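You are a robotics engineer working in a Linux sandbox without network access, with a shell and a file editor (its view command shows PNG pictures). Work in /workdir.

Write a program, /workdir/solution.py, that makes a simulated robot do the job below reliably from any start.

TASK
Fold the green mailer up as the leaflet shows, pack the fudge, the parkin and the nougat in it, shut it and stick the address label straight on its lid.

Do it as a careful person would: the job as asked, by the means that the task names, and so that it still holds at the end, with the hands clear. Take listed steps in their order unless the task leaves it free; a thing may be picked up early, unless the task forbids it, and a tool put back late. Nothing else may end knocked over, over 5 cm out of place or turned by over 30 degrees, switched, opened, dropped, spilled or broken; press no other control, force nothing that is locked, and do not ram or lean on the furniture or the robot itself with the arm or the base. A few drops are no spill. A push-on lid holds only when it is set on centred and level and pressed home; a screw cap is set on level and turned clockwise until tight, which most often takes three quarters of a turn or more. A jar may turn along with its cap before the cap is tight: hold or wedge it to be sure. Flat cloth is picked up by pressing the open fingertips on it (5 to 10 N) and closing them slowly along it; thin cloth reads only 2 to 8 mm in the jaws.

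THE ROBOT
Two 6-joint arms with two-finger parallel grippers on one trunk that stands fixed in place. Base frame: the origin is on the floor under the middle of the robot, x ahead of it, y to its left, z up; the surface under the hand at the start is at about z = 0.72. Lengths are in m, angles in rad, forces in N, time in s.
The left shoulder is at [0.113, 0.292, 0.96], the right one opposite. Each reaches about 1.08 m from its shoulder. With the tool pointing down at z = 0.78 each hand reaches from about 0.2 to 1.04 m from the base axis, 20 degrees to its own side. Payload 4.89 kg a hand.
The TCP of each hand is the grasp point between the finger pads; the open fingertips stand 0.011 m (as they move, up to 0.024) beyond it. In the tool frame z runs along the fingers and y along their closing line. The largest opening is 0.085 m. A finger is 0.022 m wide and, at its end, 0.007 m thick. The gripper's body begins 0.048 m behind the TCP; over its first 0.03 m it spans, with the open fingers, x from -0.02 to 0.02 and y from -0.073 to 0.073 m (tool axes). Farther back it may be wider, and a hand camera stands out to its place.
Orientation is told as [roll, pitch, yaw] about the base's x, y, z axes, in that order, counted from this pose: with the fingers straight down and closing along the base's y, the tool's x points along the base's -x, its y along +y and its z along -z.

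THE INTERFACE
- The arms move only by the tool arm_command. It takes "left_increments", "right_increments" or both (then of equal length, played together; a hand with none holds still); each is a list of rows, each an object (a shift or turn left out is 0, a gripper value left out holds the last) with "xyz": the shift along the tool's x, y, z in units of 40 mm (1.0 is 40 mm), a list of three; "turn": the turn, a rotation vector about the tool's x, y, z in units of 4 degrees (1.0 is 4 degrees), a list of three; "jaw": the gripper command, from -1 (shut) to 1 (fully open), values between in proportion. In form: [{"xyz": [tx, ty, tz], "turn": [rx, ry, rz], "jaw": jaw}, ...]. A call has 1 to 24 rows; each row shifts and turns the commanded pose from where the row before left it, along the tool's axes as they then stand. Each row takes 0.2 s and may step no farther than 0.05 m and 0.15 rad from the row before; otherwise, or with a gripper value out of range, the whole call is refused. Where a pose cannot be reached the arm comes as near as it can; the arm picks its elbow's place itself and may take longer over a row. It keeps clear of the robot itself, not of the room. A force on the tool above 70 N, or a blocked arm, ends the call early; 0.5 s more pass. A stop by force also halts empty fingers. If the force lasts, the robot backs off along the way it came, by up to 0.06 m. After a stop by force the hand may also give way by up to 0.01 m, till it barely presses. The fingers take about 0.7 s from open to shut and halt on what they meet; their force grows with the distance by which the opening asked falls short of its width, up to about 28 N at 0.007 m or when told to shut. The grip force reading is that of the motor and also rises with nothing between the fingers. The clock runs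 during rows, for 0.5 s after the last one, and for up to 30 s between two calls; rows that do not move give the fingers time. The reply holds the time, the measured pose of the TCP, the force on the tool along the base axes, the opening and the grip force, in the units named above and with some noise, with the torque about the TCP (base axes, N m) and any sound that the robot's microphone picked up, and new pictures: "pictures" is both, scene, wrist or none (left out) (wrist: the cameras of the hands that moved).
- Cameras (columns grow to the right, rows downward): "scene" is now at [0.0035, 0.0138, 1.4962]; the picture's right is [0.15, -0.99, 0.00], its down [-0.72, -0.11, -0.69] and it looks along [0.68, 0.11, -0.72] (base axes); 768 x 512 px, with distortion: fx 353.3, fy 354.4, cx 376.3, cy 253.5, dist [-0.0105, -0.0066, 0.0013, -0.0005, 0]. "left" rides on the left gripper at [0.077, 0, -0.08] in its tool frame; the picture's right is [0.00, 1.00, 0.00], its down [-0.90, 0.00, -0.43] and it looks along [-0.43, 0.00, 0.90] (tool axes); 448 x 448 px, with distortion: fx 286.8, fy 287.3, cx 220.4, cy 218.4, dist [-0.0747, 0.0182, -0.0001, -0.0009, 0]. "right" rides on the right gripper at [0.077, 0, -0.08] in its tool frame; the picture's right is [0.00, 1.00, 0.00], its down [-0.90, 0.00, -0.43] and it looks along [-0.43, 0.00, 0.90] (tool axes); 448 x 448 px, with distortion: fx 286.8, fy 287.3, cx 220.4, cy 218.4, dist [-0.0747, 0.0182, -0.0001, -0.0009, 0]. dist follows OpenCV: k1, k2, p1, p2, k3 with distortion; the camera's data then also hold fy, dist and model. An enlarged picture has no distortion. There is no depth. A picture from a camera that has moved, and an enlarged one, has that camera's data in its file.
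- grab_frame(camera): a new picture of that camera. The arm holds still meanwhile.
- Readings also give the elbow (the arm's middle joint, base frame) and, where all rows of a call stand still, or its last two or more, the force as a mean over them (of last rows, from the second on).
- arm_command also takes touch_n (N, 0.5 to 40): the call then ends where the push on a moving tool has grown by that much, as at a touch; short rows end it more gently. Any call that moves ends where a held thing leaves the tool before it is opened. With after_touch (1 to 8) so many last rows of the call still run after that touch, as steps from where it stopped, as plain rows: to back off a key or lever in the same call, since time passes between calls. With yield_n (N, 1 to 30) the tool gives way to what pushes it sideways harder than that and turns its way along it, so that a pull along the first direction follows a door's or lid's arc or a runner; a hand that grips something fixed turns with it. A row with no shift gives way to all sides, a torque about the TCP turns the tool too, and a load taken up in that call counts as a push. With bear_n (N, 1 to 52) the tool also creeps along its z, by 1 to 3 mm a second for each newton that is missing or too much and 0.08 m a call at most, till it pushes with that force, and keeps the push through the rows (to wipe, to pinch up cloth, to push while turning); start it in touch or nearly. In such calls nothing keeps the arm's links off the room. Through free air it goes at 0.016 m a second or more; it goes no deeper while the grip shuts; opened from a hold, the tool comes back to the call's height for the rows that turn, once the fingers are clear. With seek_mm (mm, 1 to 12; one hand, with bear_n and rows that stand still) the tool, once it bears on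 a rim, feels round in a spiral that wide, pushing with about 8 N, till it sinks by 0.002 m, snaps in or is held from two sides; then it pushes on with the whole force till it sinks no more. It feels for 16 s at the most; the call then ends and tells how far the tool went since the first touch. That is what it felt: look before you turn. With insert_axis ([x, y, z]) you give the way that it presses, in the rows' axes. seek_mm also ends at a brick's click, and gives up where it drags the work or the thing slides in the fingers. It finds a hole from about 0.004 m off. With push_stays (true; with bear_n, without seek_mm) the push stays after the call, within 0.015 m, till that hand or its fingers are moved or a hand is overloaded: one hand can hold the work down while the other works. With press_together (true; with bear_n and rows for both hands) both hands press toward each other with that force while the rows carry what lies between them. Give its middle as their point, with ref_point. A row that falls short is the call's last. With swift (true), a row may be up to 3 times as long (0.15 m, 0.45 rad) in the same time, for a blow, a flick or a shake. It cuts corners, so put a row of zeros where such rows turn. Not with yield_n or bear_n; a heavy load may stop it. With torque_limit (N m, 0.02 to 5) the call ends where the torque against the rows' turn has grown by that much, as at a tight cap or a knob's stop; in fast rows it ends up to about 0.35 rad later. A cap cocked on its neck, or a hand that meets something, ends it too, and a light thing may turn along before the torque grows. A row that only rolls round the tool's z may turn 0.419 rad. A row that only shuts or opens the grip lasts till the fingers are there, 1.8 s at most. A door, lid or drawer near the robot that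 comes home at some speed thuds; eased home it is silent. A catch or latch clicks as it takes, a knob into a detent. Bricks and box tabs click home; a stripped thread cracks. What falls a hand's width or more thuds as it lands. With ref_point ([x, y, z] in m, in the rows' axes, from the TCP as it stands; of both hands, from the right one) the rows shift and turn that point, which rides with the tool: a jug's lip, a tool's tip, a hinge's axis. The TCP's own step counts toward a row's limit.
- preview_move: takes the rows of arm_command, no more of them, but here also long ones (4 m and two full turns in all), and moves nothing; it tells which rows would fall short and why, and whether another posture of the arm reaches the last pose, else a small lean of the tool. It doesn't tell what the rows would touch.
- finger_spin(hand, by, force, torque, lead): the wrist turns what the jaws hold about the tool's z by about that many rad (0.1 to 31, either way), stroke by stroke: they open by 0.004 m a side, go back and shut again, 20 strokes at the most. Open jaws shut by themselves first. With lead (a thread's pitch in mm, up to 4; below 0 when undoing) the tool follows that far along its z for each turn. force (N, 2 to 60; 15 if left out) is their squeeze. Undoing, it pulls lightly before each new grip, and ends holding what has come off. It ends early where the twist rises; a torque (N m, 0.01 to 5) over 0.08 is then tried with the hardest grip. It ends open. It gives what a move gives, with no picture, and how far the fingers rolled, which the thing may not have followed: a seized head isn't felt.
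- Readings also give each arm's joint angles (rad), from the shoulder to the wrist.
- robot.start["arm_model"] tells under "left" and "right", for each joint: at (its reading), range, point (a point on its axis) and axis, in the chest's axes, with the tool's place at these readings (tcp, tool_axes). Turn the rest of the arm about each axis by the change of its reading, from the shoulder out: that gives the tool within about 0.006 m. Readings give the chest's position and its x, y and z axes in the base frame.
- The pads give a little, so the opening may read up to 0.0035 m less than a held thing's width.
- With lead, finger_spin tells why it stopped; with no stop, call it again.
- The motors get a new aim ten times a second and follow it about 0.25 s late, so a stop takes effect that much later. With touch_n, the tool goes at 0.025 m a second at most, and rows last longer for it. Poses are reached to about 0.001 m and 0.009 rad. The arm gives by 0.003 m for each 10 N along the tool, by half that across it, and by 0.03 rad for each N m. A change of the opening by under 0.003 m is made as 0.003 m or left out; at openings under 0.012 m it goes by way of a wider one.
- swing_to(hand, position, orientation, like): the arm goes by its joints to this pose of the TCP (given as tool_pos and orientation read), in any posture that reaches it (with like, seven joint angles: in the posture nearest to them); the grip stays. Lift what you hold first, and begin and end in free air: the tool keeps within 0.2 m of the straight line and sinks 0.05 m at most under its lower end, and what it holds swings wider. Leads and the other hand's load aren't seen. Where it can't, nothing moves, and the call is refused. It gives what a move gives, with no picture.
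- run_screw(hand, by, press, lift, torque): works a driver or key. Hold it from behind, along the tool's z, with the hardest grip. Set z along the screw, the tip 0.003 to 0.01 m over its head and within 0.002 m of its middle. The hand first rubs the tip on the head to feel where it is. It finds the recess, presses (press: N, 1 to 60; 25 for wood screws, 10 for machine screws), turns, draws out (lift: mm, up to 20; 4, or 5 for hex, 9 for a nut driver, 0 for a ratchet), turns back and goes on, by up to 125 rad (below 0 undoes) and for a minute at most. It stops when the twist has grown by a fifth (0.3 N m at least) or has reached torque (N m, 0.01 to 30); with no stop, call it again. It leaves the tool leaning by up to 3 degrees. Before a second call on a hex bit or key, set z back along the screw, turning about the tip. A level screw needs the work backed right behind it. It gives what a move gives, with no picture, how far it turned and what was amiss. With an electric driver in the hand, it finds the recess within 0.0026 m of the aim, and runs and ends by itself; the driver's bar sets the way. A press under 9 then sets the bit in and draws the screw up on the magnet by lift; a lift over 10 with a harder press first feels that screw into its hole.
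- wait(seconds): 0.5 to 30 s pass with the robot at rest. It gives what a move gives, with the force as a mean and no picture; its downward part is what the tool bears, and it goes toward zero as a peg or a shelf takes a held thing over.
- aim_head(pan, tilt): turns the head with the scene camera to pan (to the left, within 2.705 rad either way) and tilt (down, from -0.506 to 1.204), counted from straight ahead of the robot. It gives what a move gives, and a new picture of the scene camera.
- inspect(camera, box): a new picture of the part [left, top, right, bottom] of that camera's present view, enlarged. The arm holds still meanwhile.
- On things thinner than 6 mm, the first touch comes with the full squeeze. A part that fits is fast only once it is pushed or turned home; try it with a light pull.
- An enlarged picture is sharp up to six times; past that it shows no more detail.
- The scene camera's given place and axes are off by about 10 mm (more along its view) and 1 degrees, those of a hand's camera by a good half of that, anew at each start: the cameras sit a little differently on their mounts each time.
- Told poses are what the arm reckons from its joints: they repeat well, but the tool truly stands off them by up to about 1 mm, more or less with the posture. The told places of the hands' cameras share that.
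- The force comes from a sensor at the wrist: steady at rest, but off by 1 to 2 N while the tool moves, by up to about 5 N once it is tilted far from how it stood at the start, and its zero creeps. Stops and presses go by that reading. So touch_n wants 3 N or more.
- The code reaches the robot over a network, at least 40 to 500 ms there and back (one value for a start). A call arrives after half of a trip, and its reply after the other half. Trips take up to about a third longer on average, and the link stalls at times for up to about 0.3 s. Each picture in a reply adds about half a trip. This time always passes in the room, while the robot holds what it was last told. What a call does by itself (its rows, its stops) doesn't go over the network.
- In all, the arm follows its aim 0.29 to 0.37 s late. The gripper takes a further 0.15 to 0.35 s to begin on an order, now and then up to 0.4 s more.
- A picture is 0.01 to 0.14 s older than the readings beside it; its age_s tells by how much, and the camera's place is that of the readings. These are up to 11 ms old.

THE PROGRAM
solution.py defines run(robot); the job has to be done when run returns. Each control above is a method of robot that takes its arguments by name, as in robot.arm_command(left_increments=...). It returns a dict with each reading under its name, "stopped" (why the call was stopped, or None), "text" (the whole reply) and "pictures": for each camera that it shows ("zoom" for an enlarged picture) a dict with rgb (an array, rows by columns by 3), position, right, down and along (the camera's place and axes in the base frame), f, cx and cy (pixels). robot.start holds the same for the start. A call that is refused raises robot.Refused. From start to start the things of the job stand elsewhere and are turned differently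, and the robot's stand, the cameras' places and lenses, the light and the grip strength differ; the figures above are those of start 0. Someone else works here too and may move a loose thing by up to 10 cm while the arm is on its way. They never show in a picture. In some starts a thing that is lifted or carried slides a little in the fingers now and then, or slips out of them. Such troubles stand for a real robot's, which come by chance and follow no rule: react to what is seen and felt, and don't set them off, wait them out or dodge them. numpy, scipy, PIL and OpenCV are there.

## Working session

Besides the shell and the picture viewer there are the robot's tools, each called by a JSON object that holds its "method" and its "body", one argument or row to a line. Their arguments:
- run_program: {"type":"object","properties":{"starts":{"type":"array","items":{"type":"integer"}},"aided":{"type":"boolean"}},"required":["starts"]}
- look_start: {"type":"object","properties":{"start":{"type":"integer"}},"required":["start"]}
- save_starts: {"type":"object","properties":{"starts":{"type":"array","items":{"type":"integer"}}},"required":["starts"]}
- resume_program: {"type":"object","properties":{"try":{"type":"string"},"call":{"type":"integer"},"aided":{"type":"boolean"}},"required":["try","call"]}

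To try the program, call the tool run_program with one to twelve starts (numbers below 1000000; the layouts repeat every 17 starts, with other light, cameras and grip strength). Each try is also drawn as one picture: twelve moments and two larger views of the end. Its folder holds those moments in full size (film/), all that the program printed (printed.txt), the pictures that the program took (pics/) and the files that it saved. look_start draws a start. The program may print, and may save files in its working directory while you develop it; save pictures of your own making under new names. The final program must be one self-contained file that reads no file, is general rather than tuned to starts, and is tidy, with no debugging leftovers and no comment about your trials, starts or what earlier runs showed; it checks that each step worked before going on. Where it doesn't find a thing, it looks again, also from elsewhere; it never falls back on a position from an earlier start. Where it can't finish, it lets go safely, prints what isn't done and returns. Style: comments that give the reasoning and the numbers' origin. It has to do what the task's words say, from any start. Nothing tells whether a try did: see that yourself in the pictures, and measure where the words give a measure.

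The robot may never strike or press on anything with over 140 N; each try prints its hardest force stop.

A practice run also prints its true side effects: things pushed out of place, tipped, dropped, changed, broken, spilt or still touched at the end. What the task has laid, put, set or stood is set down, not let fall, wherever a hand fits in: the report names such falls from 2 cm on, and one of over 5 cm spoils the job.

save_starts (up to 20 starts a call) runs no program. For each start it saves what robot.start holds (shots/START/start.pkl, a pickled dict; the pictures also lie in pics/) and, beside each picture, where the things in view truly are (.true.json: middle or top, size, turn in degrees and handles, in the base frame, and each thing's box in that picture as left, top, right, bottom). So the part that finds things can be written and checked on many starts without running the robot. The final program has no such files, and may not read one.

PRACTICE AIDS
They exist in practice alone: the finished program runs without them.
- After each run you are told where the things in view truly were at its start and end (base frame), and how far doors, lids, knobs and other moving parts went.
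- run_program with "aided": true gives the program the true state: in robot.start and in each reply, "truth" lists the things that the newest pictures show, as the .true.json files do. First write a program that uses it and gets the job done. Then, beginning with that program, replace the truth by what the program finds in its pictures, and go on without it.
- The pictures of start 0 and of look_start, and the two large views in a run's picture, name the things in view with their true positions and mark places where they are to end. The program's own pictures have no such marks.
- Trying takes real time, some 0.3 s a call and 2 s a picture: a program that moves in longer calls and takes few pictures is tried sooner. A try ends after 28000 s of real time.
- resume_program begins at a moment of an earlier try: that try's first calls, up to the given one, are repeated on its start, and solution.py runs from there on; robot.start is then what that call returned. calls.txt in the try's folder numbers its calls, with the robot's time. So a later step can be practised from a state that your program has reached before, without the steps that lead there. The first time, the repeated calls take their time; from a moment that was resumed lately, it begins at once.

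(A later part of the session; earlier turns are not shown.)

```bash
cd /workdir && cat src/model.py src/vision.py
```

```text
# ---------------------------------------------------------------------------
# The mailer.  Its frame lies on the table under the middle of the base, with x
# to its right and y toward the lid.  The sizes are those of the flat blank.
# ---------------------------------------------------------------------------

TABLE = 720.
CARD = 2.6                  # thickness; the creases hinge half way through it
HALF_LENGTH, HALF_DEPTH = 103.2, 64.
WALL = 73.
LID, TUCK = 124.7, 66.3
MIDDLE = vec(0, 60, 0)      # of the smallest circle round the blank
SQUARE = -90.               # the mailer's yaw with its front toward the robot


def _panels():
    """name: (the panel it hangs on, its outline).  An outline begins at one end of
    the crease and ends at the other, and runs counter-clockwise."""
    def whole(half):
        return half + [(-x, y) for x, y in half[::-1]]

    panels = {
        'base': (None, whole([(103.2, -64), (103.2, 64)])),
        'front': ('base', whole([(-100, -64), (-100, -136.6), (-11, -136.6), (-8, -129)])),
        'back': ('base', whole([(100, 64), (100, 137)])),
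        'lid': ('back', whole([(92, 137), (92, 261.7)])),
        'tuck': ('lid', whole([(87, 261.7), (87, 308), (81, 322), (67, 328)]))}
    on_the_right = {
        'outer': ('base', [(103.2, -64), (176.3, -64), (176.3, 64), (103.2, 64)]),
        'top': ('outer', [(176.3, -64), (183, -64), (183, 64), (176.3, 64)]),
        'inner': ('top', [(183, -58), (255.2, -58), (255.2, 58), (183, 58)]),
        'front ear': ('front', [(100, -135), (135, -133), (160, -119), (160, -66.5), (100, -66.5)]),
        'back ear': ('back', [(100, 66.5), (160, 66.5), (160, 119), (135, 133), (100, 135)]),
        'wing': ('lid', [(92, 139), (135, 160), (156, 191), (156, 232), (92, 255)])}
    for name, (parent, outline) in on_the_right.items():
        for side in HANDS:
            points = [(SIDE[side] * x, y) for x, y in outline][::SIDE[side]]
            panels[f'{side} {name}'] = (f'{side} {parent}' if parent in on_the_right else parent, points)
    return {name: (parent, np.c_[outline, np.zeros(len(outline))]) for name, (parent, outline) in panels.items()}


PANELS = _panels()


def panel_frames(folds):
    """name: the rotation and shift that take a panel from the flat blank (z from the
    card's middle) to its place in the mailer, with the creases folded by these angles."""
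    frames = {}
    for name, (parent, outline) in PANELS.items():
        rotation, shift = frames.get(parent, (np.eye(3), CARD / 2 * UP))
        if folds.get(name):
            fold = turn(folds[name] * unit(outline[0] - outline[-1]))
            rotation, shift = rotation @ fold, shift + rotation @ (outline[0] - fold @ outline[0])
        frames[name] = rotation, shift
    return frames


def placed(name, folds, points):
    rotation, shift = panel_frames(folds)[name]
    return points @ rotation.T + shift


def mailer_points(folds):
    """The corners of all panels."""
    return np.vstack([PANELS[name][1] @ rotation.T + shift for name, (rotation, shift) in panel_frames(folds).items()])


# ---------------------------------------------------------------------------
# Pictures
# ---------------------------------------------------------------------------

class View:
    """One picture without distortion, its camera's place, and its colours.

    Colours are told as log(R/G) and log(B/G) less those of the table's wood in the
    same picture, which cancels the light and the camera's cast.  On that scale white
    lies at (-0.25, 0.45), the card at (-0.8, 0.2), the parkin at (0.9, 0.1), the nougat
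    at (0.1, 0.55) and the fudge at (-0.1, -0.9)."""

    def __init__(self, picture, camera, error, wood=None):
        self.camera, self.error = camera, error
        self.told = 1000 * np.array(picture['position']), np.array([picture[k] for k in ('right', 'down', 'along')])
        self.focus, self.centre = picture['f'], vec(picture['cx'], picture['cy'])
        rgb = picture['rgb']
        if 'dist' in picture:
            lens, plain = (np.array([[self.focus, 0, picture['cx']], [0, fy, picture['cy']], [0, 0, 1]])
                           for fy in (picture['fy'], self.focus))
            rgb = cv2.undistort(rgb, lens, np.array(picture['dist']), None, plain)
        self.size = vec(*rgb.shape[1::-1])
        red, green, blue = cv2.split(np.log(cv2.GaussianBlur(rgb.astype(np.float32), (0, 0), 0.6) + 8))
        colours = np.dstack([red - green, blue - green, green])
        table = self.sample(colours, self.project(TABLE_GRID))
        table = table[(table[:, 0] - table[:, 1] > 0.4) & (table[:, 0] > 0.1) & (table[:, 2] > 4)]
        self.wood = np.median(table, axis=0) if len(table) > 60 or wood is None else wood
        self.red, self.blue, self.light = cv2.split(colours - self.wood)
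        # 0 on the wood, 1 on the card
        self.green = np.clip(np.minimum(-self.red / 0.7, (0.55 - self.blue) / 0.22), 0, 1)
        other = (self.green < 0.6) & ((self.blue > 0.3) | (self.light < -1.3))
        other = cv2.morphologyEx(other.astype(np.uint8), cv2.MORPH_OPEN, np.ones((7, 7), np.uint8))
        self.screened = cv2.dilate(other, np.ones((9, 9), np.uint8)).astype(np.float32)   # by an arm, say

    def place(self, error=None):
        """The camera's position and axes, put right by its error on the mount: a
        shift and a turn in its own axes."""
        error = self.error if error is None else error
        position, axes = self.told
        return position + error[:3] @ axes, turn(error[3:]) @ axes

    def project(self, points, error=None):
        position, axes = self.place(error)
        seen = (points - position) @ axes.T
        return self.centre + self.focus * seen[..., :2] / np.maximum(seen[..., 2:], 1)

    def on_level(self, pixels, z):
        position, axes = self.place()
        rays = np.c_[(pixels - self.centre) / self.focus, np.ones(len(pixels))] @ axes
        return position + rays * (z - position[2]) / np.minimum(rays[:, 2:], -1e-3)

    def inside(self, pixels, margin=0):
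        return ((pixels >= margin) & (pixels <= self.size - 1 - margin)).all(-1)

    @staticmethod
    def sample(image, pixels):
        flat = np.clip(pixels, -9, 9999).reshape(1, -1, 2).astype(np.float32)
        parts = [cv2.remap(image, flat[:, i:i + 30000], None, cv2.INTER_LINEAR) for i in range(0, flat.shape[1], 30000)]
        return np.concatenate(parts, 1).reshape(pixels.shape[:-1] + image.shape[2:])


# The part of the table that the hands reach.
TABLE_GRID = np.array([(x, y, TABLE) for x in range(350, 1000, 10) for y in range(-600, 600, 10)])


def _blank_map():
    """The number of the panel (from 1) at each mm of the flat blank."""
    image = np.zeros((700, 700), np.uint8)
    for number, (_, outline) in enumerate(PANELS.values(), 1):
        cv2.fillPoly(image, [np.int32(16 * (outline[:, :2] + 350))], number, shift=4)
    return image


BLANK_MAP = _blank_map()


def panel_at(points):
    column, row = np.moveaxis(np.clip(np.round(points[..., :2]) + 350, 0, 699).astype(int), -1, 0)
    return BLANK_MAP[row, column] - 1.


def _rim():
    """Points every 6 mm round each panel: the panel's number, the point, the way
    outward, and whether the card is cut there (or only creased)."""
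    found = []
    for number, (_, outline) in enumerate(PANELS.values()):
        for a, b in zip(outline, np.roll(outline, -1, 0)):
            count = int(np.linalg.norm(b - a) / 6)
            found += [(number, a + (i + 0.5) / count * (b - a), np.cross(unit(b - a), UP)) for i in range(count)]
    number, point, outward = map(np.array, zip(*found))
    return number, point, outward, panel_at(point + 1.4 * outward) < 0


RIM_PANEL, RIM, RIM_OUT, RIM_CUT = _rim()


class Outline:
    """The points of the mailer's rim at which a picture should turn from green to
    something else: its silhouette, and the cut edges, which show the brown core."""

    def __init__(self, view, box, folds):
        self.view = view
        rotations, shifts = map(np.array, zip(*panel_frames(folds).values()))
        eye = box.to_local(view.place()[0])

        def turned(vectors):
            return np.einsum('nij,nj->ni', rotations[RIM_PANEL], vectors)

        def hits(points):
            """How far toward each point its ray meets each panel; inf if it does not."""
            start = np.einsum('kij,ki->kj', rotations, eye - shifts)[:, None]
            ray = (points - eye) @ rotations
            part = -start[..., 2] / np.where(ray[..., 2], ray[..., 2], 1e-9)
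            met = panel_at(start + part[..., None] * ray) == np.arange(len(PANELS))[:, None]
            return np.where(met & (part > 0), part, np.inf)

        normal, outward = rotations[RIM_PANEL, :, 2], turned(RIM_OUT)
        sight = eye - turned(RIM) - shifts[RIM_PANEL]
        distance = np.linalg.norm(sight, axis=1)
        sight /= distance[:, None]
        facing = (normal * sight).sum(1)
        flat = RIM + np.outer(np.sign(facing), CARD / 2 * UP)
        points = turned(flat) + shifts[RIM_PANEL]
        across = np.cross(np.cross(normal, outward), sight) * np.sign(facing)[:, None]
        across /= np.linalg.norm(across, axis=1, keepdims=True)
        hidden = hits(points - 2 * across).min(0) < 1 - (2 + 4 / np.maximum(abs(facing), 0.3)) / distance
        cut = RIM_CUT * CARD * (outward * sight).sum(1) * view.focus / distance > 1.5
        bare = np.isinf(hits(points + 2.5 * across).min(0)) & np.isinf(hits(points + 6 * across).min(0))
        pixels = view.project(box.to_world(points))
        keep = (~hidden & (cut | bare) & (abs(facing) > 0.08) & view.inside(pixels, 6)
                & (view.sample(view.screened, pixels) == 0))
        self.panel, self.flat, self.pixels = RIM_PANEL[keep], flat[keep], pixels[keep]
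        normals = view.project(box.to_world(points + across))[keep] - self.pixels
        self.normals = normals / np.linalg.norm(normals, axis=1, keepdims=True)
        self.scale = view.focus / distance[keep]    # pixels to the mm

    def search(self, reach):
        """Look up to reach mm across the outline for the steepest drop of green;
        keeps how many pixels off it lies and how clear it is (0 to 1)."""
        reach = max(2., reach * np.median(self.scale))
        offsets = np.arange(-reach - 1.5, reach + 1.6, 0.5)
        across = self.pixels[:, None] + offsets[:, None] * self.normals[:, None]
        along = self.normals[:, None, ::-1] * (1, -1)
        profile = np.mean([self.view.sample(self.view.green, across + k * along) for k in (-3, -1, 1, 3)], axis=0)
        drop = profile[:, :-4] - profile[:, 4:]
        best = np.argmax((drop * (1 - 0.5 * (offsets[2:-2] / (reach + 1)) ** 2))[:, 1:-1], axis=1) + 1
        before, peak, after = (drop[np.arange(len(best)), best + k] for k in (-1, 0, 1))
        self.off = offsets[best + 2] + np.clip(0.25 * (after - before) / np.maximum(2 * peak - before - after, 1e-3), -0.5, 0.5)
        self.clear = np.clip((peak - 0.08) / 0.2, 0, 1)
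        return self

    def misfit(self, box, folds, error):
        """How many pixels the edges that were found lie off those of this state."""
        rotations, shifts = map(np.array, zip(*panel_frames(folds).values()))
        points = box.to_world(np.einsum('nij,nj->ni', rotations[self.panel], self.flat) + shifts[self.panel])
        return ((self.view.project(points, error) - self.pixels) * self.normals).sum(1) - self.off

    def matched(self, reach=2.):
        """For each point, how well (0 to 1) an edge is seen within reach of it."""
        if not len(self.panel):
            return np.zeros(0)
        self.search(reach)
        return self.clear * (abs(self.off) < np.maximum(1.9, reach * self.scale))

    def agreement(self, *panels):
        """The part of the outline, or of these panels' outline, that the picture bears out."""
        chosen = np.isin(self.panel, [list(PANELS).index(name) for name in panels or PANELS])
        return self.matched()[chosen].sum() / max(chosen.sum(), 8 if panels else 30)


def fit_mailer(views, box, folds, free=(), reaches=(12, 8, 5, 3, 2, 2), apart=None):
    """Move the mailer's model, with the folds named in free, until its outline lies on
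    the edges in the views; they are sought within each of the reaches (mm) in turn.
    With apart, where each view alone puts the mailer, the cameras' errors are fitted too."""
    cameras = sorted({view.camera for view in views}) if apart else []
    errors = {view.camera: view.error for view in views}
    first = np.concatenate([box.origin[:2], [box.yaw], [folds.get(name, 0) for name in free], np.zeros(6 * len(cameras))])
    # What is not seen stays near where it was thought to be; the cameras' figures are the robot's.
    spread = np.concatenate([(20, 20, 5), np.full(len(free), 3.)] + [(10, 10, 10, 1, 1, 1)] * len(cameras))

    def state(values):
        found = dict(zip(cameras, values[3 + len(free):].reshape(-1, 6)))
        return (Frame(vec(*values[:2], TABLE), values[2]), {**folds, **dict(zip(free, values[3:]))}, {**errors, **found})

    def misfit(values):
        box, folds, errors = state(values)
        return np.concatenate([outline.misfit(box, folds, errors[outline.view.camera]) for outline in outlines])

    values = first
    for reach in reaches:
        box, folds, _ = state(values)
        outlines = [Outline(view, own, folds) for view, own in zip(views, apart or [box] * len(views))]
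        outlines = [outline.search(reach) for outline in outlines if len(outline.panel)]
        if not outlines:
            break
        clear = np.concatenate([outline.clear for outline in outlines])
        tolerance = np.concatenate([np.maximum(0.6, (30 if apart else reach / 3) * outline.scale) for outline in outlines])
        now = misfit(values)
        slopes = np.array([misfit(values + 0.05 * row) - now for row in np.eye(len(values))]).T / 0.05
        step = np.zeros(len(values))
        for _ in range(4):      # Gauss-Newton with Cauchy weights
            weighted = slopes.T * clear / (1 + ((now + slopes @ step) / tolerance) ** 2)
            step = -np.linalg.solve(weighted @ slopes + np.diag(spread ** -2.), weighted @ now + (values - first) / spread ** 2)
        values, apart = values + step, None
        for view in views:
            view.error = state(values)[2][view.camera]
    return state(values)[:2]


def silhouette(view, box, folds):
    """The pixels that the mailer covers, at a quarter of the picture's size."""
    canvas = np.zeros(view.green[::4, ::4].shape, np.uint8)
    for name, (rotation, shift) in panel_frames(folds).items():
        pixels = view.project(box.to_world(PANELS[name][1] @ rotation.T + shift))
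        cv2.fillPoly(canvas, [np.int32(4 * np.clip(pixels, -4e3, 4e3))], 1, shift=4)
    return canvas > 0


def largest(mask):
    count, labels, stats, _ = cv2.connectedComponentsWithStats(mask.astype(np.uint8))
    return labels == (1 + np.argmax(stats[1:, cv2.CC_STAT_AREA]) if count > 1 else -1)


def pixels_of(mask):
    return np.argwhere(mask)[:, ::-1].astype(float)


def best_fold(view, box, folds, name):
    """The angle of this crease at which most edges are seen and fewest are missed."""
    def score(angle):
        return (Outline(view, box, {**folds, name: angle}).matched(3) - 0.5).sum()
    return max([folds[name], *range(0, 115, 3)], key=score)


def cover_mailer(view, folds, guesses):
    """Of the places near these guesses, that where the mailer's silhouette covers most
    green and least of the table."""
    gain = np.where(view.green > 0.5, 1, view.screened - 1)[::4, ::4]

    def frame(values):
        return Frame(vec(*values[:2], TABLE), values[2])

    def cost(values):
        return -gain[silhouette(view, frame(values), folds)].sum()
    simplex = np.vstack([np.zeros(3), np.diag((25, 25, 6))])
    fits = [optimize.minimize(cost, first, method='Nelder-Mead', options={'initial_simplex': first + simplex, 'xatol': 0.7, 'fatol': 99})
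            for first in sorted((vec(*box.origin[:2], box.yaw) for box in guesses), key=cost)[:3]]
    return frame(min(fits, key=lambda fit: fit.fun).x)


def search_mailer(view, folds):
    """Where the mailer roughly stands: on the largest patch of green (the leaflet's
    drawings are smaller), turned so that it covers it best.  None if there is no green."""
    patch = largest(ndimage.binary_closing(view.green > 0.5, iterations=2))[::4, ::4]
    if patch.sum() < 20:
        return None

    def middle(mask):
        return view.on_level(4 * pixels_of(mask), TABLE).mean(0) if mask.any() else spot

    def centred(yaw):
        box = Frame(spot, yaw)
        for _ in range(3):
            box = Frame(box.origin + 0.85 * (spot - middle(silhouette(view, box, folds))), yaw)
        return box
    spot = middle(patch)
    return cover_mailer(view, folds, [centred(yaw) for yaw in range(-180, 180, 10)])
```

```bash
cd /workdir && cat src/things.py src/dev.py src/exp.py; cat mk.sh last.sh
```

```text
# ---------------------------------------------------------------------------
# The sweets, the label and the free table
# ---------------------------------------------------------------------------

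SWEETS = {'fudge': (95., 52.), 'parkin': (88., 55.), 'nougat': (85., 48.)}     # length and width
SWEET_HEIGHT = 16.
LABEL = (100., 92.)         # x along its print; y from the barcode, which overhangs the feeder, to the blue band
FEEDER_TOP = TABLE + 75


def block(length, width, *heights):
    return np.array([(x * length / 2, y * width / 2, z) for z in heights for x, y in ((1, 1), (-1, 1), (-1, -1), (1, -1))])


def fit_blocks(view, mask, corners, z):
    """Fit a block that stands at height z to each patch of the mask that has about its
    size.  Its picture is convex, so it is compared by how far it extends in each of 24
    directions.  Yields the mean misfit in mm and the frame."""
    ways = np.array([level(angle)[:2] for angle in range(0, 360, 15)]).T
    count, labels, stats, centres = cv2.connectedComponentsWithStats(mask.astype(np.uint8))
    for number in 1 + np.nonzero(stats[1:, cv2.CC_STAT_AREA] > 40)[0]:
        middle = view.on_level(centres[number][None], z + corners[:, 2].mean())[0]
        scale = view.focus / np.linalg.norm(middle - view.place()[0])
        if not 0.6 < np.hypot(*stats[number, 2:4]) / scale / np.ptp(corners[:, 0]) < 2:
            continue
        extent = (pixels_of(labels == number) @ ways).max(0) + 0.3

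        def misfit(values):
            return ((view.project(Frame(vec(*values[:2], z), values[2]).to_world(corners)) @ ways).max(0) - extent) / scale
        best = min((optimize.least_squares(misfit, (*middle[:2], yaw), loss='soft_l1', max_nfev=20) for yaw in (0, 45, 90, 135)),
                   key=lambda fit: fit.cost)
        yield abs(best.fun).mean(), Frame(vec(*best.x[:2], z), best.x[2])


def without_specks(mask):
    square = np.ones((3, 3), np.uint8)
    return cv2.morphologyEx(cv2.morphologyEx(mask.astype(np.uint8), cv2.MORPH_CLOSE, square), cv2.MORPH_OPEN, square) > 0


def wrapper_mask(view, name):
    """Thresholds about half way from the wood to each wrapper's colour.  Glare moves
    colours toward white, so the fudge is told from the wood by its hue about white."""
    red, blue = view.red, view.blue
    mask = {'fudge': (blue < 0.03) & (red > -0.33) & (red + 0.25 < 0.27 * (0.45 - blue)) & (view.light > -0.9),
            'parkin': red > 0.42,
            'nougat': (blue > 0.3) & (red + 0.5 * blue > 0.17) & (red < 0.35) & (view.light > -0.9)}[name]
    return without_specks(mask)


def find_sweet(view, name, z=TABLE):
    fits = list(fit_blocks(view, wrapper_mask(view, name), block(*SWEETS[name], 0, SWEET_HEIGHT), z))
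    misfit, frame = min(fits, key=lambda fit: fit[0], default=(99, None))
    return frame if misfit < 2.5 else None


def find_label(view, z=FEEDER_TOP):
    """The label is the white patch of its size with a blue band 35 mm from its middle."""
    white = (view.light > -0.15) & (view.blue > 0.22) & (view.red < -0.08) & (view.red > -0.55)
    band = np.array([(x, 36, 0) for x in range(-42, 43, 3)])
    for misfit, frame in sorted(fit_blocks(view, white, block(*LABEL, 0), z), key=lambda fit: fit[0]):
        for yaw in (frame.yaw, frame.yaw + 180):
            pixels = view.project(Frame(frame.origin, yaw).to_world(band))
            blue = (view.sample(view.red, pixels) < -0.5) & (view.sample(view.blue, pixels) > 0.5)
            if misfit < 2.5 and blue.mean() > 0.4:
                return Frame(frame.origin, wrap(yaw))
    return None


class Room:
    """The table from above in cells of 5 mm: how far each is from the nearest thing."""
    X, Y = np.meshgrid(np.arange(100, 1300, 5.), np.arange(-900, 900, 5.), indexing='ij')

    def __init__(self, view):
        pixels = view.project(np.dstack([self.X, self.Y, np.full_like(self.X, TABLE)]))
        red, blue, light, green = (view.sample(image, pixels) for image in (view.red, view.blue, view.light, view.green))
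        wood = view.inside(pixels) & (abs(red + 0.2 * blue) < 0.11) & (blue < 0.27) & (light > -1.2) & (green < 0.5)
        flat = ~without_specks(~wood & (green < 0.5))
        self.front = self.X[np.argmax(flat[:, abs(self.Y[0]) < 250].mean(1) > 0.8), 0]    # the table's near edge
        # The mailer may overhang the near edge, but not as far as the robot's trunk.
        self.to_things = 5 * ndimage.distance_transform_edt((flat | (self.X < self.front + 20)) & (self.X > 180))
        self.to_anything = 5 * ndimage.distance_transform_edt(~without_specks(~wood))

    def at(self, points, distances=None):
        cells = np.round((points[..., :2] - (self.X[0, 0], self.Y[0, 0])) / 5).astype(int)
        row, column = np.moveaxis(np.clip(cells, 0, np.array(self.X.shape) - 1), -1, 0)
        return (self.to_things if distances is None else distances)[row, column]

    def round_blank(self, places):
        """The room round the flat blank with its MIDDLE at these (x, y, yaw)."""
        x, y = (RIM[RIM_CUT][::4] - MIDDLE).T[:2]
        px, py, yaw = (places[..., k, None] for k in range(3))
        return self.at(np.stack([px + cos(yaw) * x - sin(yaw) * y, py + sin(yaw) * x + cos(yaw) * y], -1)).min(-1)

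    def ways(self, start, goal):
        """Ways to slide the blank from one frame to another, best first, each with the
        room it leaves.  A way has one stop and shares the turn among its legs."""
        first, change = vec(*start.at(*MIDDLE)[:2], start.yaw), wrap(goal.yaw - start.yaw)
        knots = np.array([
            [first, (x, y, start.yaw + before * total), (x, y, start.yaw + after * total), (*goal.at(*MIDDLE)[:2], start.yaw + total)]
            for x in np.arange(max(400, self.front + 130), 740, 40) for y in range(-200, 300, 40)
            for before, after in ((0, 0), (0, 0.5), (0, 1), (0.25, 0.75), (0.5, 0.5), (0.5, 1), (1, 1))
            for total in (change, change - np.copysign(360, change)) if abs(total) < 230])
        places = knots[:, :-1, None] + np.linspace(0, 1, 21)[1:, None] * np.diff(knots, axis=1)[:, :, None]
        room = self.round_blank(places).reshape(len(knots), -1)
        length = np.linalg.norm(np.diff(knots, axis=1) * (1, 1, 3), axis=2).sum(1)
        # Near its start the blank has only the room that it was given.
        least = room[:, 4:].min(1)
        merit = np.minimum(least, 35) + 0.3 * np.minimum(room, 35).mean(1) + np.minimum(room.min(1), 10) - length / 100
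        for best in np.argsort(-merit):
            yield least[best], [Frame(Frame(vec(x, y, TABLE), yaw).at(*-MIDDLE), yaw)
                                for x, y, yaw in places[best, :, 1::2].reshape(-1, 3)]


class Eyes:
    """Takes pictures and keeps what is known of each camera."""

    def __init__(self, arms):
        self.arms = arms
        self.errors = {camera: np.zeros(6) for camera in ('scene', *HANDS)}
        self.woods = {}
        start = arms.reading['pictures']
        self.scene = self.view(start['scene'], 'scene')

    def view(self, picture, camera):
        view = View(picture, camera, self.errors[camera], self.woods.get(camera))
        self.woods[camera] = view.wood
        return view

    def grab(self, camera):
        return self.view(self.arms.call('grab_frame', camera=camera)['pictures'][camera], camera)

    def zoom(self, points, margin=40.):
        """An enlarged picture of the scene camera that holds these points."""
        pixels = self.scene.project(np.vstack([points + margin * way for way in np.vstack([np.eye(3), -np.eye(3)])]))
        size = self.scene.size
        half = size * np.clip((np.ptp(pixels, axis=0) / size).max(), 0.17, 1) / 2
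        middle = np.clip((pixels.min(0) + pixels.max(0)) / 2, half, size - half)
        box = [int(round(value)) for value in (*(middle - half), *(middle + half))]
        return self.view(self.arms.call('inspect', camera='scene', box=box)['pictures']['zoom'], 'scene')

np.set_printoptions(suppress=True,linewidth=200)
def log(*a):
    with open('log.txt','a') as f: print(*a,file=f)
_call=Arms.call
def _c(s,name,**k):
    s.n=getattr(s,'n',0)+1
    r=_call(s,name,**k)
    for l in r['text'].split('\n'):
        if name not in('inspect','grab_frame') and l and not l.startswith(('t:','left_','right_','chest','head','truth','left joints','right joints')) and ('changed by as much' not in l or not hasattr(s,'said') and not setattr(s,'said',1)): log(f'   [{s.n}]>',l[:250])
    s.known={**getattr(s,'known',{}),**{t['name'].replace('green mailer ','').replace('green ',''):t for t in r.get('truth',[])}}
    return r
Arms.call=_c
def truth(g): return {t['name'].replace('green mailer ','').replace('green ',''):t for t in g.reading.get('truth',[])}
def tbox(g):
    m=truth(g)['mailer']; return Frame(vec(m['centre'][0]*1000,m['centre'][1]*1000,720),m['yaw'])
def rep(g,b,tag,*hands):
    o=f'[{getattr(g,"n",0)} {g.reading["t"]:.0f}s] {tag}'; B=turn(b.yaw*UP)
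    for h in hands:
        m=g.measured(h)
        o+=f' |{h[0]} tip={np.round(b.to_local(m.tip),1)} e={np.round((m.tcp-g.aim[h].tcp)@B,1)} F={np.round(g.force(h)@B,1)} o={g.opening(h):.1f}'
    T=truth(g)
    o+=' '+' '.join(f"{''.join(w[0] for w in n.split())}={t['now']:.0f}" for n,t in sorted(T.items()) if 'now' in t and abs(t['now'])>0.5)
    if 'mailer' in T: o+=f" box={np.round(b.to_local(vec(*T['mailer']['centre'])*1000))},{T['mailer']['yaw']},{T['mailer']['tilt']}"
    log(' '.join(o.split()))
def zoom(g,p,r=250):
    c=g.cam if hasattr(g,'cam') else g.call('grab_frame',camera='scene')['pictures']['scene']
    g.cam=c; d=p/1000-c['position']; z=d@c['along']; u=c['cx']+c['f']*(d@c['right'])/z; v=c['cy']+c['f']*(d@c['down'])/z; w=c['f']*r/1000/z
    return g.call('inspect',camera='scene',box=[int(max(0,u-w)),int(max(0,v-w*2/3)),int(min(768,u+w)),int(min(512,v+w*2/3))])

import pickle,os
def snap(g,tag,*pics):
    """save pictures with the truth for offline vision work"""
    os.makedirs('snaps',exist_ok=True)
    pickle.dump({'pics':pics,'truth':dict(getattr(g,'known',{})),'reading':{k:v for k,v in g.reading.items() if k not in('pictures','truth')}},open(f'snaps/{getattr(g,"n",0):03d}_{tag}.pkl','wb'))
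def look(g,b,tag,r=330):
    g.cam=g.call('grab_frame',camera='scene')['pictures']['scene']
    z=zoom(g,b.origin+60*UP,r)['pictures']['zoom']; snap(g,tag,g.cam,z); rep(g,b,tag)
def resume(robot,pressing=(),**folds):
    j=Job(robot); g=j.arms; j.folds=folds
    if 'mailer' not in truth(g): g.call('grab_frame',camera='scene')
    j.box=tbox(g)
    for h in HANDS:
        if g.aim[h].opening<2: g.aim[h]=replace(g.aim[h],opening=0)
    for h,d in dict(pressing).items(): g.pressing.add(h); g.aim[h]=g.aim[h].shifted(-d*UP)
    return j,g,j.box
def lgrip(h,L,y,z,dip,o):
    yaw=wrist_yaw(h,L.at(0,-250),L.yaw,180)
    return tip_pose(L.at(0,y,z),yaw,0,90-dip,L.yaw-90).jaws(o)
def lrep(g,tag):
    T=truth(g); log('      ',*[(T[n]['centre'],T[n]['yaw'],T[n]['tilt'],T[n]['foot_top_z']) for n in ('address label','label feeder') if n in T])
def hand(g,h,tag):
    p=g.call('grab_frame',camera=h)['pictures'][h]; snap(g,tag,p); lrep(g,tag)
def tile(h,L,dip,r,o=0):
    return lgrip(h,L,-15.3-r*cos(dip),r*sin(dip),dip,o)
def run(robot):
    j=Job(robot); g=j.arms; b=j.box=Frame(vec(480,5,720),-91.); j.folds=dict(front=89,back=91)
    for h in HANDS: g.aim[h]=replace(g.aim[h],opening=0)
    j.height=TABLE+130; h='right'; D=32
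    T=Frame(b.at(18+36,0,75),b.yaw)
    def test(tag):
        for z in (3,8,16,26):
            g.insist(h,tile(h,T,D,15).shifted(z*UP),step=3); rep(g,b,f'{tag} z {z}',h)
            if g.force(h)[2]<-6: break
        zoom(g,b.at(0,0,80),110); lrep(g,'')
        g.insist(h,tile(h,T,D,15),step=5)
    g.call('wait',seconds=5); test('none')
    for F,(x,y) in ((3,(-15,30)),(5,(-15,30)),(10,(-15,30)),(10,(18,0))):
        p=tip_pose(b.at(x,y,75),-90,0,20,90,corner=-UP)
        g.travel({'left':p.shifted(8*UP)},j.height)
        g.feel('left',-16*UP,F,1); rep(g,b,f'press {F}','left')
        g.go('left',g.aim['left'].shifted(50*UP))
        test(F)
cd /workdir; cat src/motion.py src/model.py src/vision.py src/things.py src/fold.py src/lid.py src/dev.py src/exp.py > solution.py; python3 -c "import solution"
d=$(ls -d /workdir/runs/*/ | tail -1); echo $d; cut -c1-260 $d/log.txt | sed -E "s/ (l|r)(iw|ow|wt|be|fe)=[0-9-]+//g" | grep -v "so far"; tail -12 $d/printed.txt
```

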